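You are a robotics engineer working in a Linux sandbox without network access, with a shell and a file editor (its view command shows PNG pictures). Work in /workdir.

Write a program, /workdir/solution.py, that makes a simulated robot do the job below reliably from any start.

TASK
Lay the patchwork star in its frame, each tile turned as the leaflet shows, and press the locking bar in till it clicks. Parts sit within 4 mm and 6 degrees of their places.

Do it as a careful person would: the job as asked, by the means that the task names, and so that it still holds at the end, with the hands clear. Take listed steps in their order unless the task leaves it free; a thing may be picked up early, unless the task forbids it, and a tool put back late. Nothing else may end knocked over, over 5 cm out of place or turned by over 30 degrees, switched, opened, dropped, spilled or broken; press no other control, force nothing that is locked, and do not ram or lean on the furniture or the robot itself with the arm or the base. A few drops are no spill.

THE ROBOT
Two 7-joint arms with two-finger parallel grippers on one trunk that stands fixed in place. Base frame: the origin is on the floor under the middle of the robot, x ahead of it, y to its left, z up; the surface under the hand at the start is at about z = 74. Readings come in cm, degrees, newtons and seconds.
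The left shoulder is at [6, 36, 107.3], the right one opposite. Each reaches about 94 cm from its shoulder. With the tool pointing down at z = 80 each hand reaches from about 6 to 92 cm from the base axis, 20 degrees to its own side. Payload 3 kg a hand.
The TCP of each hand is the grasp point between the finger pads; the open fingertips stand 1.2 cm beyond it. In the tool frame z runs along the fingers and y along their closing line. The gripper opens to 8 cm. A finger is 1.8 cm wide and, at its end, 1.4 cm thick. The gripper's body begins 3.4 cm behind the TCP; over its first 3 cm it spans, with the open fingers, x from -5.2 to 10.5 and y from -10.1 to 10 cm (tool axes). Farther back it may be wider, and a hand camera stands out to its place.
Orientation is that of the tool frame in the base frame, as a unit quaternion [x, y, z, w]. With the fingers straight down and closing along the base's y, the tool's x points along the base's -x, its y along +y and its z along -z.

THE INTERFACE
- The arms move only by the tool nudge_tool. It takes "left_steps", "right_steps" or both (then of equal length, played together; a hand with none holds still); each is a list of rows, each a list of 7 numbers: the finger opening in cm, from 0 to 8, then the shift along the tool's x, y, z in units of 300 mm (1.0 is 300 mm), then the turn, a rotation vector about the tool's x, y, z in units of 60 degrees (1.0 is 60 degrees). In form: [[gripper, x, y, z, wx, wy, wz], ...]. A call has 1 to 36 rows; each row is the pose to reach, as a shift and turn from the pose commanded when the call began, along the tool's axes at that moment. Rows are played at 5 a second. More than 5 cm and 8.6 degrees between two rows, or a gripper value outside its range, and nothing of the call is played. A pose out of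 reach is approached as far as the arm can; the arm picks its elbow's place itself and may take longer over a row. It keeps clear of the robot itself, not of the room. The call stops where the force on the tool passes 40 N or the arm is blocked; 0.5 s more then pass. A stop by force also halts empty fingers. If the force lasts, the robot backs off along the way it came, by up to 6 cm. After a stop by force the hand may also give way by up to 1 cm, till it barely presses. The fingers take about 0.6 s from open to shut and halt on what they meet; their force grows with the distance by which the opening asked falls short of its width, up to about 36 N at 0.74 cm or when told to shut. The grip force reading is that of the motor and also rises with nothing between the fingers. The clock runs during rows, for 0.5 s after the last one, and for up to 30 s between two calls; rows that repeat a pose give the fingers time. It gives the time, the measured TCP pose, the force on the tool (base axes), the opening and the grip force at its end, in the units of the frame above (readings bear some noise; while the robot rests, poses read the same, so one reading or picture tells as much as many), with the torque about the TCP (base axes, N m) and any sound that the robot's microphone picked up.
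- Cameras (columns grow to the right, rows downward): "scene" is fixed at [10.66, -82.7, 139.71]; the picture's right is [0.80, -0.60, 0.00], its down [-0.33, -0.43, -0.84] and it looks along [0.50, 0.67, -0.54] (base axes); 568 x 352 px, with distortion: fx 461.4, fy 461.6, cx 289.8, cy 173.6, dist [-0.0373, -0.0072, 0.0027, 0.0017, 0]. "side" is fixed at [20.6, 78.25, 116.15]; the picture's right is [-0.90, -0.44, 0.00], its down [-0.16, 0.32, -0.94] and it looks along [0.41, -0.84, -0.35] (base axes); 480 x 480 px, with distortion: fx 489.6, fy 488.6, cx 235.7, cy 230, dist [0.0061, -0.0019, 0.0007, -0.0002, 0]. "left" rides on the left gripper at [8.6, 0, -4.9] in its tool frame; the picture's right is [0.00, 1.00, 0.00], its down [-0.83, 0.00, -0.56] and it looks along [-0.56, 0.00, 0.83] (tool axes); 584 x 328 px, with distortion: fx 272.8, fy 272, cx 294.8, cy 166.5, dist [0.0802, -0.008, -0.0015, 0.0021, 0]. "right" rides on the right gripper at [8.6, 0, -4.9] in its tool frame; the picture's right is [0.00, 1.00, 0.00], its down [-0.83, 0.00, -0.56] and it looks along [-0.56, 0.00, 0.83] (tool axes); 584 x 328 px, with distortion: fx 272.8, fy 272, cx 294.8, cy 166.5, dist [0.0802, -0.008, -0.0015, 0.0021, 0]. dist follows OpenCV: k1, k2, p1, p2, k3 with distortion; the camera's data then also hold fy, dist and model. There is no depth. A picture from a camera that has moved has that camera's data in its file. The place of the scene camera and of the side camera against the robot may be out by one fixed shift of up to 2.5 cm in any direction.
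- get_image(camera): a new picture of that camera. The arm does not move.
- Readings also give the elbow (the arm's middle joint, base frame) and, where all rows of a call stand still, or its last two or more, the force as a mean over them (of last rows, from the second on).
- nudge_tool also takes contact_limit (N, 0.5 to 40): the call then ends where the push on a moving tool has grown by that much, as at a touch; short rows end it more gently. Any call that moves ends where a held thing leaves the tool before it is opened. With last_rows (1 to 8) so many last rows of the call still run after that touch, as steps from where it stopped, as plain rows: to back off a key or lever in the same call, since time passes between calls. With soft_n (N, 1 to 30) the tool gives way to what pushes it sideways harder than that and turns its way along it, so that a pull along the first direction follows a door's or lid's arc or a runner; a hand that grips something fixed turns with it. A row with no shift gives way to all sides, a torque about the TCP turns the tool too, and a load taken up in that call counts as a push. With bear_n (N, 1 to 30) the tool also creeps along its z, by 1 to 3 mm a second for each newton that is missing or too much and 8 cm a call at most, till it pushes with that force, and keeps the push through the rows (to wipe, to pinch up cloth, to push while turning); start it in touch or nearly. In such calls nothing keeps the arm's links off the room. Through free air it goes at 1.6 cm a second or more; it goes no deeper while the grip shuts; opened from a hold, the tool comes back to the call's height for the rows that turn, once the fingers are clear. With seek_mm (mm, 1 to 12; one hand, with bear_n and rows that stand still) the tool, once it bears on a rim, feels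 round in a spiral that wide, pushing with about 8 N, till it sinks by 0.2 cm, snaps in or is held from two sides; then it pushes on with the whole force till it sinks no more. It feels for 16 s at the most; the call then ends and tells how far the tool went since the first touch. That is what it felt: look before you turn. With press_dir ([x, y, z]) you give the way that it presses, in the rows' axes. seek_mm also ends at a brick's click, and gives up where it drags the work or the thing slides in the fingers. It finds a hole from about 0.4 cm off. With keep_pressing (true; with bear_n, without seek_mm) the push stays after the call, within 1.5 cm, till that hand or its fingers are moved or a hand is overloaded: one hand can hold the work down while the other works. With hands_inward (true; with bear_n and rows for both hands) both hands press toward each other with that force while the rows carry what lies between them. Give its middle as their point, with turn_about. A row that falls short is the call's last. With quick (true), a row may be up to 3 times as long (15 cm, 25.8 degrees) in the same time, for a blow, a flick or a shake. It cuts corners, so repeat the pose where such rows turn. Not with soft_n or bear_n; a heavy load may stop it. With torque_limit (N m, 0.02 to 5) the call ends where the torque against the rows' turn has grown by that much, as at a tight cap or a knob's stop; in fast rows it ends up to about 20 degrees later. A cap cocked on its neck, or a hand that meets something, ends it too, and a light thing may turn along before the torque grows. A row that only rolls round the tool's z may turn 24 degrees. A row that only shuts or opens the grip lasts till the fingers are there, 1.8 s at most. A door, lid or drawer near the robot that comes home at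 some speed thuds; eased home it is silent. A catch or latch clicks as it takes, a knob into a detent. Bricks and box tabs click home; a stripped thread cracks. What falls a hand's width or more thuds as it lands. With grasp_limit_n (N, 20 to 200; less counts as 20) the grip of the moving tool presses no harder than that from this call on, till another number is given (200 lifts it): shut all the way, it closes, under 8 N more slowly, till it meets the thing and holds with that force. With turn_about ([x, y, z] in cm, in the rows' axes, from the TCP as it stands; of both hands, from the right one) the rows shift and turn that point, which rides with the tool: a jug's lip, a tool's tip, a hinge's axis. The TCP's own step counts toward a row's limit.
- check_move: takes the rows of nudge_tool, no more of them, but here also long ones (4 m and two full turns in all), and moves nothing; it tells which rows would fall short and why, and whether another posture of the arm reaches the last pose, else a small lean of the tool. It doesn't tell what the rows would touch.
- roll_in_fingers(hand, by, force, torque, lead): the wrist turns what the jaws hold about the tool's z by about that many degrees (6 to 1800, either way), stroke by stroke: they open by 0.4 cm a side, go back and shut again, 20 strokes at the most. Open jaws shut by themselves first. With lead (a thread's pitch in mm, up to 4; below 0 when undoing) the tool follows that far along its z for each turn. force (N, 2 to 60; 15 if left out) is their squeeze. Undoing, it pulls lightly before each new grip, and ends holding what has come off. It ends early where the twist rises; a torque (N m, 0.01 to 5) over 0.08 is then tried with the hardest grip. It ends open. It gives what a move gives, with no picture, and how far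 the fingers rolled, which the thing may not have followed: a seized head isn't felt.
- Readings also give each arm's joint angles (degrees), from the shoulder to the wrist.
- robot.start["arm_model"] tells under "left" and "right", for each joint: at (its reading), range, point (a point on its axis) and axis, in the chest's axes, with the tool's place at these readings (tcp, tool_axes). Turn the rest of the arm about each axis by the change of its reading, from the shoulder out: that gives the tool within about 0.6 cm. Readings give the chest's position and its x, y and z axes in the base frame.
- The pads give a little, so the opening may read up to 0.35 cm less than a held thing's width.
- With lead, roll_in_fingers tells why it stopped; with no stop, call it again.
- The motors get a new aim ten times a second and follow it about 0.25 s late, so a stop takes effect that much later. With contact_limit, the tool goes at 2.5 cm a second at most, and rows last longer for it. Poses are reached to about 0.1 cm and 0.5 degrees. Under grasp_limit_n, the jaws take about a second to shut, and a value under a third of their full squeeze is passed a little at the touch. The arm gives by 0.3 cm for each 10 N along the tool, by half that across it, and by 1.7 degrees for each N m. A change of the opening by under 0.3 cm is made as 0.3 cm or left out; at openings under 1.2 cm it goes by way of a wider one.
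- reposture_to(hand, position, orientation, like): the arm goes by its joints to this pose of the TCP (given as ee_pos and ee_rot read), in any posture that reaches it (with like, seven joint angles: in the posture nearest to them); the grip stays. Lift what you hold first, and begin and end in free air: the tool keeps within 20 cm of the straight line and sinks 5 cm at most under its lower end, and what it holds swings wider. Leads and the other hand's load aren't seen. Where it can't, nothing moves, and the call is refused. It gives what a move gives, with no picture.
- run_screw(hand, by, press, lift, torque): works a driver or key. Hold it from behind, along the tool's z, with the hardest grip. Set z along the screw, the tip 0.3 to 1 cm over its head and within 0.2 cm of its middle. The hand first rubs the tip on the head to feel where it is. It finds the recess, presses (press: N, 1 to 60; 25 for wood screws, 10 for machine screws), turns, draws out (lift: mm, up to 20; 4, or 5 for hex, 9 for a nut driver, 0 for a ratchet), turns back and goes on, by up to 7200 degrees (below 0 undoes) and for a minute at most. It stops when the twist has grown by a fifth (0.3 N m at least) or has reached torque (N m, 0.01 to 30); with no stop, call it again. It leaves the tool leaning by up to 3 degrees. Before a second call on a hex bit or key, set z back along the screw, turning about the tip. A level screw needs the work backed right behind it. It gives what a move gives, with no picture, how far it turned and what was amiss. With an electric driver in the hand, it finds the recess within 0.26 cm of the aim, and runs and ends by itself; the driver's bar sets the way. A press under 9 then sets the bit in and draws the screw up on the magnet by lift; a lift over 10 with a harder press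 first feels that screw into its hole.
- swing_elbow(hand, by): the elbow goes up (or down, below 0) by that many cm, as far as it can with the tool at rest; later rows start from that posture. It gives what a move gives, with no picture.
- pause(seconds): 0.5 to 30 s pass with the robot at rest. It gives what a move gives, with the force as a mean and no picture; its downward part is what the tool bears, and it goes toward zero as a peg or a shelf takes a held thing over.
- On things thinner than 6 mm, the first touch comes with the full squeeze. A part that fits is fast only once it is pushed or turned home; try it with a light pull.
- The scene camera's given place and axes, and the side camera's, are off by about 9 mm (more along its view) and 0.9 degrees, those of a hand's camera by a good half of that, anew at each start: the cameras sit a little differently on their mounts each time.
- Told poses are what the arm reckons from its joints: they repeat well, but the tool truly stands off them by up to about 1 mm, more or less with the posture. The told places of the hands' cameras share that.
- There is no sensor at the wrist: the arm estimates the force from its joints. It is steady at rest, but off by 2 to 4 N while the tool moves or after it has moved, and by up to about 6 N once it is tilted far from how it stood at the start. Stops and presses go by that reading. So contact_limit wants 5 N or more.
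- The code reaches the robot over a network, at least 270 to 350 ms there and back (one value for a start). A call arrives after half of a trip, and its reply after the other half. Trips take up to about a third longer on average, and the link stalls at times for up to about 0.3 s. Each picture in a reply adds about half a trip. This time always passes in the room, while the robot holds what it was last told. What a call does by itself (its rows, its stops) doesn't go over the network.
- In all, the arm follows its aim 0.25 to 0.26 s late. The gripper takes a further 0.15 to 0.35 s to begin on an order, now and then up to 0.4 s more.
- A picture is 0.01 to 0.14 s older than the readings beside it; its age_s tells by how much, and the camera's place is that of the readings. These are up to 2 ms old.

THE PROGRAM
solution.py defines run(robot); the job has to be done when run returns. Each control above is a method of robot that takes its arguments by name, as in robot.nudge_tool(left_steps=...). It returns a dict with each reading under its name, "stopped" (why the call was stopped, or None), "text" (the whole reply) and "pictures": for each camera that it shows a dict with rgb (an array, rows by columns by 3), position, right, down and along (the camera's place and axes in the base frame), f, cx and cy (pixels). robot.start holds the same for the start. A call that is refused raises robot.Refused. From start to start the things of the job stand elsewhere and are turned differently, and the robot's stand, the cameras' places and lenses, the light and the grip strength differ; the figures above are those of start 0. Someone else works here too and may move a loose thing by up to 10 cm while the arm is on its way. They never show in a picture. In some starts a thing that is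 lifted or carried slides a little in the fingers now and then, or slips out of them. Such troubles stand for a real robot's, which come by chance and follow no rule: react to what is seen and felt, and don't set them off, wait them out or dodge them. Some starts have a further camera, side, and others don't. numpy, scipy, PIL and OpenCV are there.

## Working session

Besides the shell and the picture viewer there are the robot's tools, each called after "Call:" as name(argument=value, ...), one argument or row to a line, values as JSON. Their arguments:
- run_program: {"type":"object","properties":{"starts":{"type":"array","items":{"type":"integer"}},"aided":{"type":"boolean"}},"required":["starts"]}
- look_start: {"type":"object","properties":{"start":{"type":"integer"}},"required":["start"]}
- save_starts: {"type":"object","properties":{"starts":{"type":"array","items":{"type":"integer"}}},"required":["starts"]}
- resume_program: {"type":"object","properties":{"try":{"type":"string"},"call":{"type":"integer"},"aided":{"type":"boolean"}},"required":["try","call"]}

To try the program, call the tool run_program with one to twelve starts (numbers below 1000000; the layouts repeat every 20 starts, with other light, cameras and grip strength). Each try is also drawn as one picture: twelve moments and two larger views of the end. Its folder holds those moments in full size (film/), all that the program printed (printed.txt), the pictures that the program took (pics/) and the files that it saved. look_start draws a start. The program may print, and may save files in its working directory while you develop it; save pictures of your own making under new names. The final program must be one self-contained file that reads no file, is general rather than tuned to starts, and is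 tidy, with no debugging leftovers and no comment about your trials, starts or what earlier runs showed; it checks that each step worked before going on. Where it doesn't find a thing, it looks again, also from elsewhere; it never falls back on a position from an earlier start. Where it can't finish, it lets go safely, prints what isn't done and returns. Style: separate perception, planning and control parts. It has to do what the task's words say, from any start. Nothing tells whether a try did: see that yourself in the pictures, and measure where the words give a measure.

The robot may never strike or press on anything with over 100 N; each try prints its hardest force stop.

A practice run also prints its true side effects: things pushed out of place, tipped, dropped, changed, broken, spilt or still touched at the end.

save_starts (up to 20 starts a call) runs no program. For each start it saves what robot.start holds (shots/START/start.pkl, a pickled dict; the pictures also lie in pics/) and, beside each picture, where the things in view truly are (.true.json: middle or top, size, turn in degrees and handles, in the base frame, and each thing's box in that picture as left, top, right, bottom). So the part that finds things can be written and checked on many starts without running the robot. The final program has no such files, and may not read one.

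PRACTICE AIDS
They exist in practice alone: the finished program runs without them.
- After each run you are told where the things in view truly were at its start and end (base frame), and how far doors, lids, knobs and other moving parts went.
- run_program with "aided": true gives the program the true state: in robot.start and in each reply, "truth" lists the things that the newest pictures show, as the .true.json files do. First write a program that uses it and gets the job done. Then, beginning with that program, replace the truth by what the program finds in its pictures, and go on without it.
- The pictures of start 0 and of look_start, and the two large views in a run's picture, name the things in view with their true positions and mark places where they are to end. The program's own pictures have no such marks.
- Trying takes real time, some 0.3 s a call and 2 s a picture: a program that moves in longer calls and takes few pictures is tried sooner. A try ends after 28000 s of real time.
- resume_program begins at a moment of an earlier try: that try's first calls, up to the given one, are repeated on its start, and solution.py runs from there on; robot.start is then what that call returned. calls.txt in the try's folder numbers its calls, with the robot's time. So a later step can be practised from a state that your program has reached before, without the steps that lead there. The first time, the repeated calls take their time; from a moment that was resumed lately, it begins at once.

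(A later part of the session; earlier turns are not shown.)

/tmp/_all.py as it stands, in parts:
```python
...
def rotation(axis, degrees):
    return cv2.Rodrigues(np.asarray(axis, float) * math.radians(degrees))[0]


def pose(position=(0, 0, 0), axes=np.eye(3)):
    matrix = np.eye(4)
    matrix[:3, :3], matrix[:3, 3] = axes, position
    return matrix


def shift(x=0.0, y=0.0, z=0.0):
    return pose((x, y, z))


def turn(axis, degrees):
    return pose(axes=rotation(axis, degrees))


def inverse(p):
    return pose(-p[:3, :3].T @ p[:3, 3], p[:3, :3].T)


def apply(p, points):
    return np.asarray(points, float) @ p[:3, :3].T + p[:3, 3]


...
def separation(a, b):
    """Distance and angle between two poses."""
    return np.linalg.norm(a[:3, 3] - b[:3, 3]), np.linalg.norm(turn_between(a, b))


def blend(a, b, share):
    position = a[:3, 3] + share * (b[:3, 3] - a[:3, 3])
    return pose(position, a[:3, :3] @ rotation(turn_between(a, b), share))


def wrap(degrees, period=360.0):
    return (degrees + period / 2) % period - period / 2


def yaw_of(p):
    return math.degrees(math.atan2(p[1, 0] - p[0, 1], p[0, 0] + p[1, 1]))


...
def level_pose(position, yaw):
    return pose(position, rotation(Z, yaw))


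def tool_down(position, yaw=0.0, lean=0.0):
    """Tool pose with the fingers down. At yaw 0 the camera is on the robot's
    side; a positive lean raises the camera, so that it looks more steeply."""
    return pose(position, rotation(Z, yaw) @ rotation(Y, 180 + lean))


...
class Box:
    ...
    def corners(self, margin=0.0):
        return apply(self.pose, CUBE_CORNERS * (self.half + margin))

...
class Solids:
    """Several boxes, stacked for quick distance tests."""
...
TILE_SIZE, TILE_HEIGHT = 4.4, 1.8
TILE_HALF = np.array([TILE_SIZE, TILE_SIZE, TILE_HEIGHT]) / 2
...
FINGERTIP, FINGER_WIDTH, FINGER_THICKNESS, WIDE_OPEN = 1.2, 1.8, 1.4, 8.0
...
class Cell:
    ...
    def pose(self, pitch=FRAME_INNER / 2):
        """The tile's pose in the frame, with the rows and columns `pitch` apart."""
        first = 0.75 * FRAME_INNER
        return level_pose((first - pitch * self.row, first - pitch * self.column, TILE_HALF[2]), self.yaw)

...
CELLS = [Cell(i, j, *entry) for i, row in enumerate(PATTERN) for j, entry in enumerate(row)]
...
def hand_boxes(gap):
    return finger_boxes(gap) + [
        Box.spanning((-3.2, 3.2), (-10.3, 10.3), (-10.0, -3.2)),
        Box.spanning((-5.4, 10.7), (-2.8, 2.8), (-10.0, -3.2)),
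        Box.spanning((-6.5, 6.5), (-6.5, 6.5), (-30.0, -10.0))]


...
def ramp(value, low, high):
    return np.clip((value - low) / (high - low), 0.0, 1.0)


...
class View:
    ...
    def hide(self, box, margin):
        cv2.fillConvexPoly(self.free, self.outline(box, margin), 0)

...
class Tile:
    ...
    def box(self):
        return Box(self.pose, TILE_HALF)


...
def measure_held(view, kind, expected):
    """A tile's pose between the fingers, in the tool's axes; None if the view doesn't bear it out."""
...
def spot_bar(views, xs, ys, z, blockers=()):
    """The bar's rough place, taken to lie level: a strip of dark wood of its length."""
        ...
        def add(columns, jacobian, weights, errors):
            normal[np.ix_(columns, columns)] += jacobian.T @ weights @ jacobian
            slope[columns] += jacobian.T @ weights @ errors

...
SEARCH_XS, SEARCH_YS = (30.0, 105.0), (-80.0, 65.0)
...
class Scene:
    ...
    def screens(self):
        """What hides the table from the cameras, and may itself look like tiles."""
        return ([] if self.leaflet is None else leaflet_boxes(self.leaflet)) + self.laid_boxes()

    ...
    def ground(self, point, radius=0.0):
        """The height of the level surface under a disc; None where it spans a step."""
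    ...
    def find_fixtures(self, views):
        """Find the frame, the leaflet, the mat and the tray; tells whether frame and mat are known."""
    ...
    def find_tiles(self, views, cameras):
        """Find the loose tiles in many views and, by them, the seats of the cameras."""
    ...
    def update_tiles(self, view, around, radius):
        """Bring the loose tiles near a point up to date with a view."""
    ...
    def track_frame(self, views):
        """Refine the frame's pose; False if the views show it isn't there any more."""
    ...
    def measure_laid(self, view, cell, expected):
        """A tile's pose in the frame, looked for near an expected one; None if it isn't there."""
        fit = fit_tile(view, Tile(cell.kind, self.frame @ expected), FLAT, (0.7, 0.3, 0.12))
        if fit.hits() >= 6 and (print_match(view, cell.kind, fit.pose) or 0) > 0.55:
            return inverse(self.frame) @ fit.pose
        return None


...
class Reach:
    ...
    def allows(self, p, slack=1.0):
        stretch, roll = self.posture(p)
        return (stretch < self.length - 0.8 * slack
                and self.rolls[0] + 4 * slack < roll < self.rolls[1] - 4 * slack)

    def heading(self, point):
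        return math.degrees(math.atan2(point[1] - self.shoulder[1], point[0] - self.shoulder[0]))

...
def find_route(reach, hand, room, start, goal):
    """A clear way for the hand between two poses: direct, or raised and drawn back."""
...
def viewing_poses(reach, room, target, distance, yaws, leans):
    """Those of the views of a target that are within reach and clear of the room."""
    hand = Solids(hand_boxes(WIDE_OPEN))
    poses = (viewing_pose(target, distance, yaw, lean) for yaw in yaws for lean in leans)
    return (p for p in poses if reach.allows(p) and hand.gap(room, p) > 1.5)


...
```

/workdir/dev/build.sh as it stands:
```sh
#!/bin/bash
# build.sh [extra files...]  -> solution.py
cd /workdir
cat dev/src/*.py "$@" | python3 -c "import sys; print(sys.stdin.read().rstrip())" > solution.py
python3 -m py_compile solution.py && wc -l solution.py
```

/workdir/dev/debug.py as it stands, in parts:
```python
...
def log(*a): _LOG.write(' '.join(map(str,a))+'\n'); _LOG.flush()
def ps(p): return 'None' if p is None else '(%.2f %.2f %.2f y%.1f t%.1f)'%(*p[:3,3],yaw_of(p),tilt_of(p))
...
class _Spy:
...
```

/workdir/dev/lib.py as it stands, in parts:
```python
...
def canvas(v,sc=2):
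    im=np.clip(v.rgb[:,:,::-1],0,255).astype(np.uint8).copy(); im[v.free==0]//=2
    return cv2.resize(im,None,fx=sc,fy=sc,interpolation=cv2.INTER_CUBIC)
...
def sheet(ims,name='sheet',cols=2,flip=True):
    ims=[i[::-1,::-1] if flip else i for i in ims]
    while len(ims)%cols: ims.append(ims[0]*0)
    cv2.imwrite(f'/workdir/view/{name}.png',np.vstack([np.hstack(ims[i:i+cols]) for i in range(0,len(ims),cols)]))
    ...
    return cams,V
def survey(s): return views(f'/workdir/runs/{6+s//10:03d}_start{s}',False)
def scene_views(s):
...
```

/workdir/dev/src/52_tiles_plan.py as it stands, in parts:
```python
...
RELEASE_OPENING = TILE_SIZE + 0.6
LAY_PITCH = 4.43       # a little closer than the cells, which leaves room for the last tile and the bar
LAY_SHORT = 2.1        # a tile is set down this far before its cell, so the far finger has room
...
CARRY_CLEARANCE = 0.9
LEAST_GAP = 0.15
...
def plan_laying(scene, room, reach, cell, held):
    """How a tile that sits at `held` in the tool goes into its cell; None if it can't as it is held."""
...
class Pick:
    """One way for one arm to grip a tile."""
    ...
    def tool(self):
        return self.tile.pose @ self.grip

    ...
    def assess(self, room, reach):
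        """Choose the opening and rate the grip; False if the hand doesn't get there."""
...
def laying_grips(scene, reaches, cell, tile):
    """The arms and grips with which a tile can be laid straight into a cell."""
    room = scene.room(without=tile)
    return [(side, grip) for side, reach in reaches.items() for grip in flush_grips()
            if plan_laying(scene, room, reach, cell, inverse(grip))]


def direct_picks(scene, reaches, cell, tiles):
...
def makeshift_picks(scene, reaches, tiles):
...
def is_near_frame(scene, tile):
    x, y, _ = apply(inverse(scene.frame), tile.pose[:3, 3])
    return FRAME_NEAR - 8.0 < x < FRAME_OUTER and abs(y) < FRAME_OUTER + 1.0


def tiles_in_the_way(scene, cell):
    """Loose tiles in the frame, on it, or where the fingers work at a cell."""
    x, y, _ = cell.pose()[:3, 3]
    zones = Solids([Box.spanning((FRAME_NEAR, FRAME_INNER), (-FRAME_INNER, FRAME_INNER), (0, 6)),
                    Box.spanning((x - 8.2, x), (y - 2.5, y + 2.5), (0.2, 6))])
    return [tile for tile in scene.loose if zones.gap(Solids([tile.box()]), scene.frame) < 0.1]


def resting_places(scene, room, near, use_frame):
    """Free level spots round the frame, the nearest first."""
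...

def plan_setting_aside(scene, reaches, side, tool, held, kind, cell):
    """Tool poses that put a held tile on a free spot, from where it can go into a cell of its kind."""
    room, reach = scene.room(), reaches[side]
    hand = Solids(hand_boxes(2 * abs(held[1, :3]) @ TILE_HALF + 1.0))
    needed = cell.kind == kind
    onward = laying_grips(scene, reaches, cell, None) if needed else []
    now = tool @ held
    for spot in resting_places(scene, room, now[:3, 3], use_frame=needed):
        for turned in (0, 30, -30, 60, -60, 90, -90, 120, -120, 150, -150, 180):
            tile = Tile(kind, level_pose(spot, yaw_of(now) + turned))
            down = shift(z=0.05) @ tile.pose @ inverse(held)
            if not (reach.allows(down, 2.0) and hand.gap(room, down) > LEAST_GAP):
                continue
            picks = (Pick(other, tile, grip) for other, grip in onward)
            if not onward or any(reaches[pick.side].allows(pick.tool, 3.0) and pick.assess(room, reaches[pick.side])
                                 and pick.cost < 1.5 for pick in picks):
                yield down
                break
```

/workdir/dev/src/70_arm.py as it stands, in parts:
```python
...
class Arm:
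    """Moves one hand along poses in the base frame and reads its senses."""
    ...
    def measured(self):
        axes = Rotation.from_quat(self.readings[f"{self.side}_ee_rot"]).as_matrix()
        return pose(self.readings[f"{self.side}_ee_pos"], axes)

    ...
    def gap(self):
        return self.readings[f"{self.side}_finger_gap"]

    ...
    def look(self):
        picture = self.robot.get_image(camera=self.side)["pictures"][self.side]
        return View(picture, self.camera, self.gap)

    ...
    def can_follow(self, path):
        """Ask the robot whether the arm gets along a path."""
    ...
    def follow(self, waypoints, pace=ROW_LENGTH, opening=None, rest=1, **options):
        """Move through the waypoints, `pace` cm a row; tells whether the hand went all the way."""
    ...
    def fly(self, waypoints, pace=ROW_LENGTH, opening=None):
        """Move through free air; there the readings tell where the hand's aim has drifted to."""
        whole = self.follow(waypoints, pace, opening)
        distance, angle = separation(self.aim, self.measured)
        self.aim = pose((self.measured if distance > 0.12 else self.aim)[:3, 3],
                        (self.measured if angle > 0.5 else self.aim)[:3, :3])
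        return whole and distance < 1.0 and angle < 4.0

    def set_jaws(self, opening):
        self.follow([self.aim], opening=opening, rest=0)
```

```bash
cd /workdir && python3 - <<'EOF'
p='/workdir/dev/src/52_tiles_plan.py'
s=open(p).read()
i=s.index('def plan_setting_aside')
s=s[:i]+'''def plan_setting_aside(scene, reaches, side, tool, held, kind, cell):
    """Tool poses that put a held tile on a free spot, from where it can go into a cell of its kind."""
    room, reach = scene.room(), reaches[side]
    hand = Solids(hand_boxes(2 * abs(held[1, :3]) @ TILE_HALF + 1.0))
    needed = cell.kind == kind
    now = tool @ held
    level = level_pose(now[:3, 3], yaw_of(now))
    attitudes = [blend(level, now, share)[:3, :3] for share in (0.0, 0.5, 1.0)]
    for onward in (laying_grips(scene, reaches, cell, None) if needed else [], []):
        for spot in resting_places(scene, room, now[:3, 3], use_frame=bool(onward)):
            for axes, turned in itertools.product(attitudes, sorted(range(-150, 181, 30), key=abs)):
                height = abs(axes[2]) @ TILE_HALF - TILE_HALF[2] + 0.05
                down = pose(spot + height * Z, rotation(Z, turned) @ axes) @ inverse(held)
                if not (reach.allows(down, 2.0) and hand.gap(room, down) > LEAST_GAP):
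                    continue
                tile = Tile(kind, level_pose(spot, yaw_of(now) + turned))
                if not onward or any(is_easy(Pick(other, tile, grip), room, reaches[other])
                                     for other, grip in onward):
                    yield down
                    break


def is_easy(pick, room, reach):
    return reach.allows(pick.tool, 3.0) and pick.assess(room, reach) and pick.cost < 1.5


'''
open(p,'w').write(s)
EOF
cat > dev/src/72_workplace.py <<'EOF'
# =============================================================================
# Control: moving about and looking round
# =============================================================================
OUTWARD = {"left": 1, "right": -1}
SURVEY_HEIGHT = 30.0   # over the table; the fingers then pass above everything on it
SURVEY_STOPS = ((46, 12), (70, 16), (70, 42), (52, 40))
PARKING = (45, 45)
CALIBRATION_VIEWS = ((0, -20, 22), (90, 12, 19), (0, 12, 19), (-90, 15, 19), (-170, 20, 21))


class Setback(Exception):
    """A step didn't work; the hand is empty and the step can be planned anew."""


class Workplace:
    """Both arms and what they know of the scene."""

    def __init__(self, robot):
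        self.arms = {side: Arm(robot, side) for side in OUTWARD}
        self.reaches = {side: arm.reach for side, arm in self.arms.items()}
        self.scene = Scene()

    def overhead(self, side, place, lean=0.0):
        return tool_down((place[0], OUTWARD[side] * place[1], self.scene.table_z + SURVEY_HEIGHT), 0, lean)

    def is_parked(self, side):
        return separation(self.arms[side].aim, self.overhead(side, PARKING))[0] < 2.0

    def travel(self, arm, goal, opening=None, load=None):
        """Take the hand through free air to a pose; tells whether it got there."""
        boxes = hand_boxes(max(arm.opening, opening or 0.0)) + ([] if load is None else [load])
        path = find_route(arm.reach, Solids(boxes), self.scene.room(), arm.aim, goal)
        return path is not None and arm.can_follow(path) and arm.fly(path, opening=opening)

    def park(self, side):
        arm, goal = self.arms[side], self.overhead(side, PARKING)
        if self.is_parked(side) or self.travel(arm, goal, WIDE_OPEN):
            return
        arm.fly([shift(x=-3.0, z=8.0) @ arm.aim], pace=2.0)
        if not self.travel(arm, goal, WIDE_OPEN):
            arm.reposture(goal)

    def use(self, side):
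        """The arm of one side, with the other one out of its way."""
        for other in self.arms:
            if other != side:
                self.park(other)
        return self.arms[side]

    def look_at(self, arm, target, distance, leans=(12, 0, -12, -25), yaws=None):
        """A view of a point, turning the hand as little as it can; None if there is no way to get one."""
        if yaws is None:
            now = yaw_of(arm.aim @ turn(Y, 180))
            yaws = [now + turned for turned in (0, 30, -30, 60, -60, 90, -90, 135, -135)]
        poses = viewing_poses(arm.reach, self.scene.room(), target, distance, yaws, leans)
        for goal in itertools.islice(poses, 3):
            if self.travel(arm, goal, WIDE_OPEN):
                return arm.look()
        return None

    def overview(self, aside=(0, 0)):
        """Pictures of the whole table from both hands."""
        views = []
        for side in sorted(self.arms, key=self.is_parked):
            arm = self.use(side)
            for stop in SURVEY_STOPS:
                if self.travel(arm, self.overhead(side, np.add(stop, aside), 15), WIDE_OPEN):
                    views.append(arm.look())
        return views

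    def calibration_views(self, side):
        """Close views, from all round, of the thickest group of tiles on this arm's side."""
        arm = self.use(side)
        places = np.array([tile.pose[:3, 3] for tile in self.scene.loose])
        if not len(places):
            return []
        comfortable = np.array([58.0, 22.0 * OUTWARD[side], 0.0])
        grid = [comfortable + (x, y, self.scene.tile_top_z) for x in range(-6, 13, 3) for y in range(-12, 13, 3)]
        target = max(grid, key=lambda spot: ramp(np.linalg.norm(places - spot, axis=1), 14, 8).sum()
                     - 0.08 * np.linalg.norm((spot - comfortable)[:2]))
        views = [self.look_at(arm, target, distance, (lean, lean - 15, lean - 30),
                              [arm.reach.heading(target) + OUTWARD[side] * roll])
                 for roll, lean, distance in CALIBRATION_VIEWS]
        return [view for view in views if view is not None]

    def survey(self):
        """Find everything, and calibrate the hands' cameras on the tiles."""
        scene, views = self.scene, []
        for aside in ((0, 0), (-6, 7), (5, -7)):
            views += self.overview(aside)
            if scene.find_fixtures(views) and scene.leaflet is not None:
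                break
        if scene.frame is None or scene.mat is None:
            raise Setback("the frame was not found")
        scene.find_tiles(views, [])
        close = [view for side in sorted(self.arms, key=self.is_parked) for view in self.calibration_views(side)]
        scene.find_tiles(views + close, [arm.camera for arm in self.arms.values()])
        scene.find_fixtures(views)
        scene.track_frame(views + close)
        scene.bar = spot_bar(views, SEARCH_XS, SEARCH_YS, scene.table_z + 2.0, scene.screens())

    def search(self, aside=(0, 0)):
        """Look over the whole table again, since something isn't where it was."""
        scene, views = self.scene, self.overview(aside)
        if not scene.track_frame(views):
            scene.find_fixtures(views)
        scene.find_tiles(views, [])
        scene.bar = spot_bar(views, SEARCH_XS, SEARCH_YS, scene.table_z + 2.0, scene.screens())


EOF
cat > dev/src/74_tile_layer.py <<'EOF'
# =============================================================================
# Control: laying the tiles
# =============================================================================
TOUCH = 10.0           # N; a move that isn't meant to meet anything ends at this push
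TILE_SQUEEZE = 3.5     # the opening asked for when a tile is gripped
ATTEMPTS = 12


class TileLayer:
    def __init__(self, workplace):
        self.place, self.scene = workplace, workplace.scene
        self.failed = []

    def fill(self, cell):
        """Lay the right tile in a cell; tells whether it lies there."""
        for attempt in range(ATTEMPTS):
            try:
                self.bring_tile(cell, attempt)
            except Setback as setback:
                print(f"{cell}: {setback}")
            if cell in self.scene.laid:
                return True
        return False

    def choose(self, cell):
        """Ways to take the next tile, the best first; tiles that lie in the way go first."""
        scene, reaches = self.scene, self.place.reaches
        tiles = tiles_in_the_way(scene, cell) or [tile for tile in scene.loose if tile.kind == cell.kind]

        def cost(pick):
            tried = sum(side == pick.side and np.linalg.norm(tool - pick.tool) < 0.6 for side, tool in self.failed)
            return (pick.cost + 20 * tried + 0.5 * self.place.is_parked(pick.side)
                    - 3 * is_near_frame(scene, pick.tile) + np.linalg.norm((pick.tool - scene.frame)[:2, 3]) / 100)

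        picks = direct_picks(scene, reaches, cell, [tile for tile in tiles if tile.kind == cell.kind])
        if min(map(cost, picks), default=99) > 8:
            picks += makeshift_picks(scene, reaches, tiles)
        return sorted(picks, key=cost)

    def bring_tile(self, cell, attempt):
        """Take a tile, and lay it in the cell or else put it where it is easier to take."""
        picks = self.choose(cell)
        if not picks:
            self.place.search(aside=(-3 * (attempt % 3), 4 * (attempt % 3)))
            raise Setback("no such tile was at hand")
        pick = next((pick for pick in picks[:8] if self.approach(pick)), None)
        if pick is None:
            raise Setback("the hand didn't get to a tile")
        arm, kind = self.place.arms[pick.side], pick.tile.kind
        held = self.take(arm, pick)
        if kind != cell.kind or not self.lay(arm, cell, held):
            self.set_aside(arm, kind, self.inspect(arm, kind, held)[0] if kind == cell.kind else held, cell)

    def approach(self, pick):
        arrived = self.place.travel(self.place.use(pick.side), pick.hover, pick.opening)
        if not arrived:
            self.failed.append((pick.side, pick.tool))
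        return arrived

    def take(self, arm, pick):
        """Look, grip and lift; gives the tile's pose in the tool."""
        scene, tile = self.scene, pick.tile
        scene.update_tiles(arm.look(), tile.pose[:3, 3], 9.0)
        if tile not in scene.loose:
            self.look_round(arm, tile.pose[:3, 3])
            raise Setback("the tile was not where it had been seen")
        if not pick.assess(scene.room(without=tile), arm.reach) or not arm.fly([pick.hover], opening=pick.opening):
            self.failed.append((pick.side, pick.tool))
            raise Setback("seen from near, the grip had no room")
        arm.follow([pick.tool], pace=0.5, contact_limit=TOUCH)
        gripped = separation(arm.aim, pick.tool)[0] < 0.55
        if gripped:
            arm.set_jaws(TILE_SQUEEZE)
        if not (gripped and self.is_holding(arm)):
            self.failed.append((pick.side, pick.tool))
            arm.set_jaws(pick.opening)
            arm.fly([pick.hover], pace=1.0)
            self.look_round(arm, tile.pose[:3, 3])
            raise Setback("the fingers didn't get hold of the tile")
        held = inverse(arm.aim) @ tile.pose
        scene.loose.remove(tile)
        carry_z = scene.frame[2, 3] + TILE_HEIGHT + CARRY_CLEARANCE
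        lift = max(carry_z - tile.box().corners()[:, 2].min(), 1.5)
        arm.fly([shift(z=lift) @ arm.aim], pace=1.0)
        return self.inspect(arm, tile.kind, held)[0]

    @staticmethod
    def is_holding(arm):
        return TILE_SQUEEZE + 0.35 < arm.gap < 6.6

    def check_hold(self, arm):
        if not self.is_holding(arm):
            below = arm.aim[:3, 3] * (1, 1, 0) + self.scene.tile_top_z * Z
            arm.fly([shift(z=3.0) @ arm.aim], pace=1.0)
            self.look_round(arm, below)
            raise Setback("the tile slipped out of the fingers")

    def inspect(self, arm, kind, held):
        """The held tile's pose in the tool as the camera sees it now, and that view without the tile."""
        self.check_hold(arm)
        view = arm.look()
        seen = measure_held(view, kind, held)
        held = held if seen is None else seen
        view.hide(Box(view.tool @ held, TILE_HALF), 0.2)
        return held, view

    def look_round(self, arm, point):
        view = self.place.look_at(arm, point, 26.0)
        if view is not None:
            self.scene.update_tiles(view, point, 15.0)

    def lay(self, arm, cell, held):
        """Put the held tile in its cell; False, with the tile still held, if that can't be done."""
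        scene = self.scene
        for _ in range(4):
            laying = plan_laying(scene, scene.room(), arm.reach, cell, held)
            if laying is None or not self.place.travel(arm, laying.above, load=Box(held, TILE_HALF)):
                self.check_hold(arm)
                return False
            held, view = self.inspect(arm, cell.kind, held)
            if not scene.track_frame([view]):
                self.place.find_frame(arm)
                continue
            laying = plan_laying(scene, scene.room(), arm.reach, cell, held)
            if laying is not None and self.lower(arm, laying):
                self.release(arm)
                self.push_home(arm, cell, laying.pusher)
                return True
        return False

    def lower(self, arm, laying):
        """Bring the tile down beside its neighbour and slide it up to that; False if it met something."""
        low, beside, down = laying.lowering
        arm.fly([laying.above], pace=1.0)
        reached = arm.follow([low], pace=0.5, contact_limit=TOUCH)
        if reached or separation(arm.aim, low)[0] < 0.15:
            arm.follow([beside], pace=0.3, contact_limit=TOUCH)
            arm.follow([shift(z=down[2, 3] - arm.aim[2, 3]) @ arm.aim], pace=0.3, contact_limit=TOUCH)
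        self.check_hold(arm)
        if arm.measured[2, 3] - down[2, 3] < 0.3 and separation(arm.aim, down)[0] < 0.5:
            return True
        arm.fly([shift(z=laying.above[2, 3] - arm.aim[2, 3]) @ arm.aim], pace=0.7)
        return False

    @staticmethod
    def release(arm, rise=2.2):
        arm.set_jaws(max(arm.gap + 0.7, RELEASE_OPENING))
        arm.fly([shift(z=rise) @ arm.aim], pace=0.8)

    def push(self, arm, pusher, direction, run_up):
        """Come down behind a tile with shut fingers, push it to the pusher's pose and draw off."""
        back = self.scene.frame[:3, :3] @ -direction
        behind = shift(*(run_up * back)) @ pusher
        arm.fly([shift(z=2.0) @ behind], pace=2.0, opening=0.0)
        if arm.follow([behind], pace=0.5, rest=0, contact_limit=TOUCH):
            arm.follow([pusher], pace=0.4, rest=2, contact_limit=TOUCH)
        drawn = shift(*(0.4 * back)) @ arm.aim
        arm.fly([drawn, shift(z=3.0) @ drawn], pace=1.0)

    def push_home(self, arm, cell, pusher):
        """Push the tile into its cell and look whether it lies there."""
        scene, seat = self.scene, cell.pose(LAY_PITCH)
        self.push(arm, pusher, X, LAY_SHORT + 0.6)
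        view = self.place.look_at(arm, apply(scene.frame, seat[:3, 3]), 17.0)
        scene.track_frame([view])
        found = scene.measure_laid(view, cell, seat)
        if found is None:
            self.look_round(arm, scene.frame[:3, 3])
            raise Setback("the tile was not seen in its cell")
        scene.laid[cell] = found

    def set_aside(self, arm, kind, held, cell):
        scene = self.scene
        plans = plan_setting_aside(scene, self.place.reaches, arm.side, arm.aim, held, kind, cell)
        for down in itertools.islice(plans, 6):
            above = shift(z=max(arm.aim[2, 3] - down[2, 3], 3.0)) @ down
            if self.place.travel(arm, above, load=Box(held, TILE_HALF)):
                arm.follow([down], pace=0.5, contact_limit=TOUCH)
                self.check_hold(arm)
                if arm.aim[2, 3] - down[2, 3] < 0.6:
                    break
                arm.fly([above], pace=1.0)
            self.check_hold(arm)
        else:
            arm.follow([shift(z=-6.0) @ arm.aim], pace=0.5, contact_limit=TOUCH)
        rest = arm.aim @ held
        self.release(arm, rise=4.0)
        middle = rest[:3, 3] * (1, 1, 0) + (scene.ground(rest[:3, 3]) or scene.frame[2, 3]) * Z + TILE_HALF[2] * Z
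        scene.loose.append(Tile(kind, level_pose(middle, yaw_of(rest))))


EOF
python3 - <<'EOF'
p='/workdir/dev/src/70_arm.py'
s=open(p).read()
s=s.rstrip()+'''

    def reposture(self, goal):
        """Go to a pose by the joints, where the arm's posture allows no straight way."""
        try:
            self.readings = self.robot.reposture_to(
                hand=self.side, position=goal[:3, 3].tolist(),
                orientation=Rotation.from_matrix(goal[:3, :3]).as_quat().tolist(),
                like=list(self.robot.start[f"{self.side}_joint angles"]))
        except self.robot.Refused:
            return
        self.aim = self.measured


'''
open(p,'w').write(s)
p='/workdir/dev/src/72_workplace.py'
s=open(p).read()
s=s.rstrip()+'''

    def find_frame(self, arm):
        raise Setback("the frame moved")


'''
open(p,'w').write(s)
EOF
cat > dev/src/90_run.py <<'EOF'
def run(robot):
    place = Workplace(robot)
    place.survey()
    layer = TileLayer(place)
    for cell in CELLS:
        if not layer.fill(cell):
            break


EOF
cat >> dev/debug.py <<'EOF'
def _wrap(owner,name,before=None,after=None):
    f=getattr(owner,name) if owner else globals()[name]
    def g(*a,**k):
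        if before: log(name,before(*a,**k))
        r=f(*a,**k)
        if after: log(name,'->',after(r,*a,**k))
        return r
    setattr(owner,name,g) if owner else globals().__setitem__(name,g)
def _dump(sc): return 'tz %.2f frame %s leaflet %s bar %s\n'%(sc.table_z,ps(sc.frame),ps(sc.leaflet),ps(sc.bar))+' '.join(t.kind[:3]+ps(t.pose) for t in sc.loose)
def _held(p): return 'None' if p is None else '%s z-axis %s x-axis %s'%(p[:3,3],p[:3,2],p[:3,0])
_wrap(Workplace,'survey',after=lambda r,s:_dump(s.scene))
_wrap(Workplace,'search',after=lambda r,s,*a,**k:_dump(s.scene))
_wrap(Workplace,'travel',after=None)
_wrap(TileLayer,'bring_tile',before=lambda s,c,a:'======== %s attempt %d'%(c,a))
_wrap(TileLayer,'approach',before=lambda s,p:'%s %s %s cost %.1f open %.1f'%(p.side,p.tile.kind,ps(p.tile.pose),p.cost,p.opening))
_wrap(TileLayer,'set_aside',before=lambda *a:'')
_wrap(Scene,'update_tiles',after=lambda r,s,v,c,rad:' '.join(t.kind[:3]+ps(t.pose) for t in s.loose if np.linalg.norm((t.pose[:3,3]-c)[:2])<rad+4))
_wrap(None,'measure_held',after=lambda r,v,k,e:_held(r)+' was '+_held(e))
_wrap(Scene,'track_frame',after=lambda r,s,v:'%s %s'%(r,ps(s.frame)))
_wrap(Scene,'measure_laid',after=lambda r,s,v,c,e:'None' if r is None else 'off %s %.1f'%((r-c.pose())[:2,3],wrap(yaw_of(r)-c.yaw)))
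_print=print
def print(*a): log('PRINT',*a); _print(*a)
_run=run
def run(robot):
    try: _run(_Spy(robot))
    except Exception:
        import traceback; log(traceback.format_exc()); raise
EOF
dev/build.sh dev/debug.py; cd dev; python3 t11.py 3,4,7,9,15 | cut -c1-200
```

```text
1855 solution.py
3 5s r0.0 l0.0 r0.0 l0.0 l0.0 l0.0 l0.0 l0.0 l0.0 r0.0 l0.0 r1.0 l0.4 r0.5 [l15]l1.3 l0.5 
4 5s l1.1 l0.0 r0.0 l0.0 l0.0 l0.0 r0.0 l0.0 l0.0 l0.0 l1.6 r0.0 l0.0 r0.6 [l14]l0.5 r0.0 
7 6s l0.0 r0.0 r0.0 r0.0 l0.0 l0.0 r0.0 r0.0 l0.0 [l12]l0.0 [r16]r1.4 r0.0 l3.4 l0.0 [l15]l0.9 l0.5 
9 6s l0.4 l0.0 r0.0 r0.0 l0.0 r0.0 r0.0 r0.0 l0.0 l0.0 [l10]l0.0 r0.7 l0.0 r0.3 [l15]l0.1 [r15]r1.0 
15 5s l0.4 r0.0 l0.0 r0.0 l0.0 r0.0 l0.0 l0.0 r0.0 r0.0 [l14]l0.2 r0.0 l0.0 r0.5 [l10]l0.5 l0.4 
```

Call:
run_program(
  starts=[0,7],
)

```text
start 0: the program ran to its end; ended at 890 s after 550 calls; force stops 0; side effects: none; picture: runs/008_start0/film.png
truly, at the start (base frame, cm): plain tile middle [49.3, 6.5, 74.9], turned 13.0 degrees; star point tile middle [68.9, 9.8, 75.9], turned 87.0 degrees; star point tile middle [78.3, -43.2, 75.9], turned -36.0 degrees; plain tile middle [53.6, 23.0, 75.9], turned 122.0 degrees; star point tile middle [84.4, 26.8, 75.4], turned 94.0 degrees; pinwheel tile middle [51.7, -7.7, 75.7], turned -95.0 degrees; pinwheel tile middle [69.6, 33.9, 75.9], turned 125.0 degrees; star point tile middle [75.9, -25.9, 75.9], turned -4.0 degrees; star point tile middle [80.9, 17.7, 75.9], turned -157.0 degrees; pinwheel tile middle [68.4, 26.7, 75.9], turned 84.0 degrees; pinwheel tile middle [66.1, -41.3, 75.9], turned -159.0 degrees; star point tile middle [67.2, -25.9, 75.9], turned 175.0 degrees; plain tile middle [78.1, -32.4,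 75.9], turned 75.0 degrees; star point tile middle [73.0, 19.6, 75.9], turned 69.0 degrees; star point tile middle [67.4, -33.9, 75.9], turned 3.0 degrees; plain tile middle [59.3, -34.8, 75.9], turned -168.0 degrees
truly, at the end (base frame, cm): plain tile middle [74.1, -2.1, 76.7], turned 90.0 degrees; star point tile middle [66.4, 15.2, 75.9], turned 90.0 degrees; star point tile middle [69.6, -15.4, 76.7], turned -1.0 degrees; plain tile middle [60.8, -2.0, 76.7], turned 0.0 degrees; star point tile middle [65.2, -15.3, 76.7], turned 89.0 degrees; pinwheel tile middle [69.6, -10.9, 76.7], turned -1.0 degrees; pinwheel tile middle [65.2, -6.5, 76.7], turned 180.0 degrees; star point tile middle [60.7, -6.4, 76.7], turned 0.0 degrees; star point tile middle [65.2, -2.1, 76.7], turned 180.0 degrees; pinwheel tile middle [65.2, -10.9, 76.7], turned -90.0 degrees; pinwheel tile middle [69.6, -6.5, 76.7], turned 89.0 degrees; star point tile middle [74.0, -10.9, 76.7], turned 179.0 degrees; plain tile middle [78.1, -32.4, 75.9], turned 75.0 degrees; star point tile middle [74.0, -6.5, 76.7], turned 90.0 degrees; star point tile middle [69.6, -2.1, 76.7], turned -90.0 degrees; plain tile middle [74.0, -15.4, 76.7], turned -91.0 degrees
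the star tile of row 1, place 2: the tile was not where it had been seen
the star tile of row 1, place 2: seen from near, the grip had no room
the star tile of row 3, place 4: the tile was not where it had been seen
the star tile of row 4, place 3: no such tile was at hand
the star tile of row 4, place 3: the tile was not where it had been seen
the star tile of row 4, place 3: the tile was not where it had been seen
the star tile of row 4, place 3: the tile was not where it had been seen
the star tile of row 4, place 3: the tile was not where it had been seen
the star tile of row 4, place 3: the tile was not where it had been seen
the star tile of row 4, place 3: the tile was not where it had been seen
the star tile of row 4, place 3: the tile was not where it had been seen
the star tile of row 4, place 3: the tile was not where it had been seen
the star tile of row 4, place 3: the tile was not where it had been seen
the star tile of row 4, place 3: the tile was not where it had been seen

start 7: the program ran to its end; ended at 897 s after 576 calls; force stops 0; side effects: none; picture: runs/008_start7/film.png
truly, at the start (base frame, cm): plain tile middle [54.1, 6.4, 74.9], turned -43.0 degrees; star point tile middle [80.7, 11.0, 75.9], turned 60.0 degrees; star point tile middle [80.7, -36.7, 75.9], turned -94.0 degrees; plain tile middle [60.3, 21.8, 75.9], turned 54.0 degrees; star point tile middle [88.4, 22.8, 75.6], turned 41.0 degrees; pinwheel tile middle [63.2, -31.9, 75.9], turned -43.0 degrees; pinwheel tile middle [88.6, 33.3, 75.6], turned -17.0 degrees; star point tile middle [79.8, -21.4, 75.9], turned -3.0 degrees; star point tile middle [70.1, 10.4, 75.9], turned -8.0 degrees; pinwheel tile middle [68.1, 36.4, 75.9], turned -120.0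 degrees; pinwheel tile middle [87.6, -36.2, 75.8], turned 72.0 degrees; star point tile middle [70.2, -22.5, 75.9], turned -145.0 degrees; plain tile middle [80.9, -28.8, 75.9], turned -178.0 degrees; star point tile middle [76.2, 25.3, 75.9], turned -8.0 degrees; star point tile middle [72.2, -38.0, 75.9], turned -140.0 degrees; plain tile middle [55.8, -19.3, 75.6], turned -148.0 degrees
truly, at the end (base frame, cm): plain tile middle [54.1, 6.4, 74.9], turned -43.0 degrees; star point tile middle [80.7, 11.0, 75.9], turned 60.0 degrees; star point tile middle [74.5, -10.5, 76.7], turned 0.0 degrees; plain tile middle [79.1, 2.8, 76.7], turned 180.0 degrees; star point tile middle [88.5, 22.8, 75.6], turned 41.0 degrees; pinwheel tile middle [74.7, -1.6, 76.7], turned 90.0 degrees; pinwheel tile middle [70.2, -1.6, 76.7], turned -180.0 degrees; star point tile middle [79.1, -1.6, 76.7], turned 90.0 degrees; star point tile middle [70.3, 2.8, 76.7], turned 180.0 degrees; pinwheel tile middle [74.7, -6.0, 76.7], turned 0.0 degrees; pinwheel tile middle [81.7, -37.2, 75.9], turned 70.0 degrees; star point tile middle [79.1, -6.0, 76.7], turned 180.0 degrees; plain tile middle [78.9, -10.5, 76.7], turned -91.0 degrees; star point tile middle [76.2, 25.3, 75.9], turned -8.0 degrees; star point tile middle [74.7, 2.8, 76.7], turned -90.0 degrees; plain tile middle [55.8, -19.3, 75.6], turned -149.0 degrees
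the star tile of row 1, place 3: seen from near, the grip had no room
the star tile of row 2, place 4: the tile slipped out of the fingers
the pinwheel tile of row 3, place 2: the tile was not where it had been seen
the pinwheel tile of row 3, place 2: the tile was not where it had been seen
the pinwheel tile of row 3, place 2: the tile was not where it had been seen
the pinwheel tile of row 3, place 2: the tile was not where it had been seen
the pinwheel tile of row 3, place 2: the tile was not where it had been seen
the pinwheel tile of row 3, place 2: the tile was not where it had been seen
the pinwheel tile of row 3, place 2: the tile was not where it had been seen
the pinwheel tile of row 3, place 2: the tile was not where it had been seen
the pinwheel tile of row 3, place 3: the tile slipped out of the fingers
```

```bash
cd /workdir; sed -n '/^survey/,+40p' runs/008_start0/log.txt | cut -c1-210; grep -h measure_laid runs/008_start*/log.txt | cut -c17- | tr '\n' ';'
```

```text
survey -> tz 74.02 frame (67.29 -8.95 75.87 y-0.1 t0.0) leaflet (83.73 -14.78 74.02 y-1.9 t0.0) bar (73.75 -52.70 76.02 y12.0 t0.0)
sta(67.29 -33.76 75.89 y3.4 t0.0) sta(73.10 19.59 75.94 y69.5 t0.0) pin(65.97 -41.21 75.90 y-158.9 t0.0) sta(67.11 -25.78 75.91 y175.1 t0.0) pin(68.51 26.70 75.94 y83.7 t0.0) pla(78.02 -32.32 75.89 y75.3 t0.0) 
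bring_tile ======== the plain tile of row 1, place 1 attempt 0
approach left plain (49.33 6.53 74.94 y13.0 t0.0) cost 0.0 open 5.7
  #62 check left hand would fall short: row 25, 26, 27 (row 25: joint 7 at its end (1 is at the shoulder); short by 0.2 cm and 71.0 degrees; another posture of the arm reaches the last pose)
approach left plain (49.33 6.53 74.94 y13.0 t0.0) cost 0.0 open 5.7
  #64 129s l (49.33 6.53 80.19 y-167 t0) e [-0.06  0.02 -0.01] 0.2 F [ 2.3 -0.3 -1.2] gap 5.70/5.7 q7 -108/-133  
  #65 pic 18 left
update_tiles -> pla(49.34 6.45 74.88 y13.4 t0.0)
  #66 131s l (49.34 6.45 80.13 y-167 t0) e [-0.01 -0.01 -0.04] 0.3 F [ 1.7 -0.1 -1.2] gap 5.70/5.7 q7 -108/-133  
  #67 134s l (49.34 6.45 75.63 y-167 t0) e [-0.02  0.02 -0.01] 0.3 F [1.4 0.2 0.4] gap 5.70/5.7 q7 -104/-133  
  #68 135s l (49.34 6.45 75.63 y-167 t0) e [-0.02  0.02 -0.01] 0.3 F [ 1.7  0.7 -0.2] gap 4.33/3.5 q7 -104/-132  
  #69 138s l (49.34 6.45 80.22 y-167 t0) e [-0.06  0.01 -0.03] 0.3 F [ 1.2 -0.4 -1.4] gap 4.33/3.5 q7 -108/-132  
  #70 pic 19 left
measure_held -> None was [ 0.   -0.    0.75] z-axis [-0.  0. -1.] x-axis [ 1. -0. -0.]
  #72 142s l (71.93 -2.84 80.25 y-90 t0) e [-0.01  0.01 -0.05] 0.2 F [ 0.5  1.7 -1.5] gap 4.33/3.5 q7 -52/-60  
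  #73 pic 20 left
measure_held -> None was [ 0.   -0.    0.75] z-axis [-0.  0. -1.] x-axis [ 1. -0. -0.]
track_frame -> True (67.40 -9.00 75.86 y-0.0 t0.0)
  #74 144s l (72.02 -2.88 80.23 y-90 t0) e [-0.01 -0.02 -0.03] 0.3 F [ 0.8  1.5 -1. ] gap 4.33/3.5 q7 -52/-60  
  #75 146s l (72.02 -2.88 77.88 y-90 t0) e [-0.03 -0.08 -0.02] 0.3 F [ 1.7  0.9 -0.8] gap 4.33/3.5 q7 -52/-60  
  #76 148s l (72.02 -2.28 77.88 y-90 t0) e [-0.04  0.01 -0.01] 0.3 F [ 2.7 -2.7 -1.1] gap 4.33/3.5 q7 -52/-60  
  #77 149s l (72.02 -2.28 77.53 y-90 t0) e [-0.01 -0.01 -0.01] 0.3 F [ 2.7 -0.1 -0.7] gap 4.33/3.5 q7 -52/-60  
  #78 151s l (72.02 -2.28 77.53 y-90 t0) e [-0.01 -0.01 -0.  ] 0.3 F [ 2.6  0.  -0.5] gap 5.05/5.0 q7 -52/-60  
  #79 152s l (72.02 -2.28 79.73 y-90 t0) e [ 0.01  0.   -0.03] 0.3 F [ 2.6  0.1 -1.7] gap 5.05/5.0 q7 -52/-60  
  #80 154s l (67.82 -2.28 79.76 y-90 t0) e [-0.   -0.06 -0.03] 0.3 F [ 0.8  1.3 -0.3] gap 0.00/0.0 q7 -49/-59  
  #81 156s l (67.82 -2.28 77.76 y-90 t0) e [-0.03 -0.01 -0.04] 0.3 F [ 2.2 -0.9  0.1] gap 0.00/0.0 q7 -49/-59  
  #82 158s l (70.52 -2.28 77.75 y-90 t0) e [-0.   -0.02 -0.02] 0.3 F [ 0.3  0.  -0.5] gap 0.00/0.0 q7 -51/-60  
  #83 160s l (70.12 -2.28 80.75 y-90 t0) e [ 0.01  0.04 -0.03] 0.3 F [ 2.9 -1.4  0.5] gap 0.00/0.0 q7 -51/-60  
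  #85 162s l (74.12 -2.47 86.62 y-90 t0) e [-0.05 -0.02 -0.03] 0.3 F [1.2 0.7 0.2] gap 7.98/8.0 q7 -54/-61  
  #86 pic 21 left
track_frame -> True (67.43 -8.97 75.85 y-0.0 t0.1)
measure_laid -> off [0.01 0.  ] -0.2
bring_tile ======== the star tile of row 1, place 2 attempt 0
approach left star (69.00 9.80 75.94 y86.7 t0.0) cost 0.0 open 5.7
  #88 166s l (69.00 9.80 81.19 y-93 t0) e [-0.04  0.07  0.01] 0.2 F [ 0.9 -1.2 -1.5] gap 5.66/5.7 q7 -60/-71  
  #89 pic 22 left
update_tiles -> sta(73.10 19.59 75.94 y69.5 t0.0) sta(67.10 14.83 75.91 y90.3 t0.0)
  #91 169s l (69.03 10.29 94.13 y-93 t12) e [-0.06  0.01 -0.01] 0.1 F [ 1.2 -0.3 -1.7] gap 7.98/8.0 q7 -57/-69  
  #92 pic 23 left
update_tiles -> sta(73.10 19.59 75.94 y69.5 t0.0) pin(68.51 26.70 75.94 y83.7 t0.0) sta(81.01 17.72 75.92 y-157.2 t0.0) sta(67.13 14.89 75.92 y90.3 t0.0)
off [0.01 0.  ] -0.2;off [0.  0.1] -0.0;off [0.   0.04] -0.3;off [-0.27  0.26] -0.1;off [-0.19 -0.  ] 0.5;off [-0.17  0.09] -0.3;off [-0.19  0.15] -0.2;off [-0.14  0.25] 0.2;off [0.08 0.01] -0.3;off [ 0.09 -0.11] 0.1;off [ 0.15 -0.05] -0.4;off [0.17 0.21] -0.8;off [ 0.17 -0.  ] 0.3;off [0.07 0.16] -0.0;off [0.01 0.01] -0.2;off [-0.12  0.15] -0.1;off [-0.1   0.04] -0.1;off [-0.09  0.24] 0.2;off [-0.17 -0.01] -0.3;off [0.04 0.1 ] -0.2;off [0.09 0.06] -0.0;off [0.02 0.19] -0.3;off [0.15 0.03] -0.0;off [0.12 0.07] 0.4;
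```

```bash
cd /workdir && grep -B9 -A1 -E "PRINT" runs/008_start0/log.txt | grep -v -E "^  #[0-9]+ [0-9]+s" | cut -c1-260 | head -50
```

```text
measure_laid -> off [0.01 0.  ] -0.2
bring_tile ======== the star tile of row 1, place 2 attempt 0
approach left star (69.00 9.80 75.94 y86.7 t0.0) cost 0.0 open 5.7
  #89 pic 22 left
update_tiles -> sta(73.10 19.59 75.94 y69.5 t0.0) sta(67.10 14.83 75.91 y90.3 t0.0)
  #92 pic 23 left
update_tiles -> sta(73.10 19.59 75.94 y69.5 t0.0) pin(68.51 26.70 75.94 y83.7 t0.0) sta(81.01 17.72 75.92 y-157.2 t0.0) sta(67.13 14.89 75.92 y90.3 t0.0)
PRINT the star tile of row 1, place 2: the tile was not where it had been seen
bring_tile ======== the star tile of row 1, place 2 attempt 1
approach left star (67.13 14.89 75.92 y90.3 t0.0) cost 0.0 open 5.7
  #95 pic 24 left
update_tiles -> sta(73.17 19.57 75.91 y69.5 t0.0) pin(68.51 26.70 75.94 y83.7 t0.0) sta(67.37 13.78 74.87 y90.1 t6.1)
PRINT the star tile of row 1, place 2: seen from near, the grip had no room
bring_tile ======== the star tile of row 1, place 2 attempt 2
--
measure_laid -> off [ 0.15 -0.05] -0.4
bring_tile ======== the star tile of row 3, place 4 attempt 0
approach left star (84.87 26.99 74.90 y94.6 t14.3) cost 11.2 open 5.7
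  #344 pic 65 left
update_tiles -> 
  #347 pic 66 left
update_tiles -> sta(84.53 26.77 75.51 y95.1 t18.7)
PRINT the star tile of row 3, place 4: the tile was not where it had been seen
bring_tile ======== the star tile of row 3, place 4 attempt 1
--
  #469 pic 90 left
  #472 pic 91 left
  #475 pic 92 left
track_frame -> True (67.31 -8.75 75.85 y-0.4 t0.1)
search -> tz 74.02 frame (67.31 -8.75 75.85 y-0.4 t0.1) leaflet (83.73 -14.78 74.02 y-1.9 t0.0) bar (73.75 -52.70 76.02 y9.0 t0.0)
sta(66.97 15.04 76.73 y91.4 t9.8) pla(78.05 -32.31 75.92 y75.5 t0.0)
PRINT the star tile of row 4, place 3: no such tile was at hand
bring_tile ======== the star tile of row 4, place 3 attempt 1
--
bring_tile ======== the star tile of row 4, place 3 attempt 2
approach left star (66.49 15.26 75.92 y90.5 t0.0) cost 0.0 open 5.7
  #493 pic 96 left
update_tiles -> 
  #496 pic 97 left
update_tiles -> sta(66.55 15.21 75.92 y90.5 t0.0)
PRINT the star tile of row 4, place 3: the tile was not where it had been seen
bring_tile ======== the star tile of row 4, place 3 attempt 3
approach left star (66.55 15.21 75.92 y90.5 t0.0) cost 0.0 open 5.7
  #499 pic 98 left
update_tiles -> 
  #502 pic 99 left
update_tiles -> sta(66.53 15.23 75.92 y90.6 t0.0)
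PRINT the star tile of row 4, place 3: the tile was not where it had been seen
bring_tile ======== the star tile of row 4, place 3 attempt 4
approach left star (66.53 15.23 75.92 y90.6 t0.0) cost 0.0 open 5.7
```

```bash
cd /workdir/dev && cat > v.py <<'EOF'
from lib import *
run=glob.glob('/workdir/runs/'+sys.argv[1]+'*')[0] if '/' not in sys.argv[1] else sys.argv[1]
idx=[int(i) for i in sys.argv[2].split(',')]; sc=float(sys.argv[3]) if len(sys.argv)>3 else 1.0
cams,V=views(run,only=idx); ims=[]
for i in idx:
    im=canvas(V[i],sc)[::-1,::-1].copy(); cv2.putText(im,str(i),(3,im.shape[0]-6),0,.6,(255,255,255),2); ims.append(im)
sheet(ims,cols=int(sys.argv[4]) if len(sys.argv)>4 else 2,flip=False)
EOF
python3 v.py 008_start0 19,20,21,24,65,96 1.2
```

```text
(no output)
```

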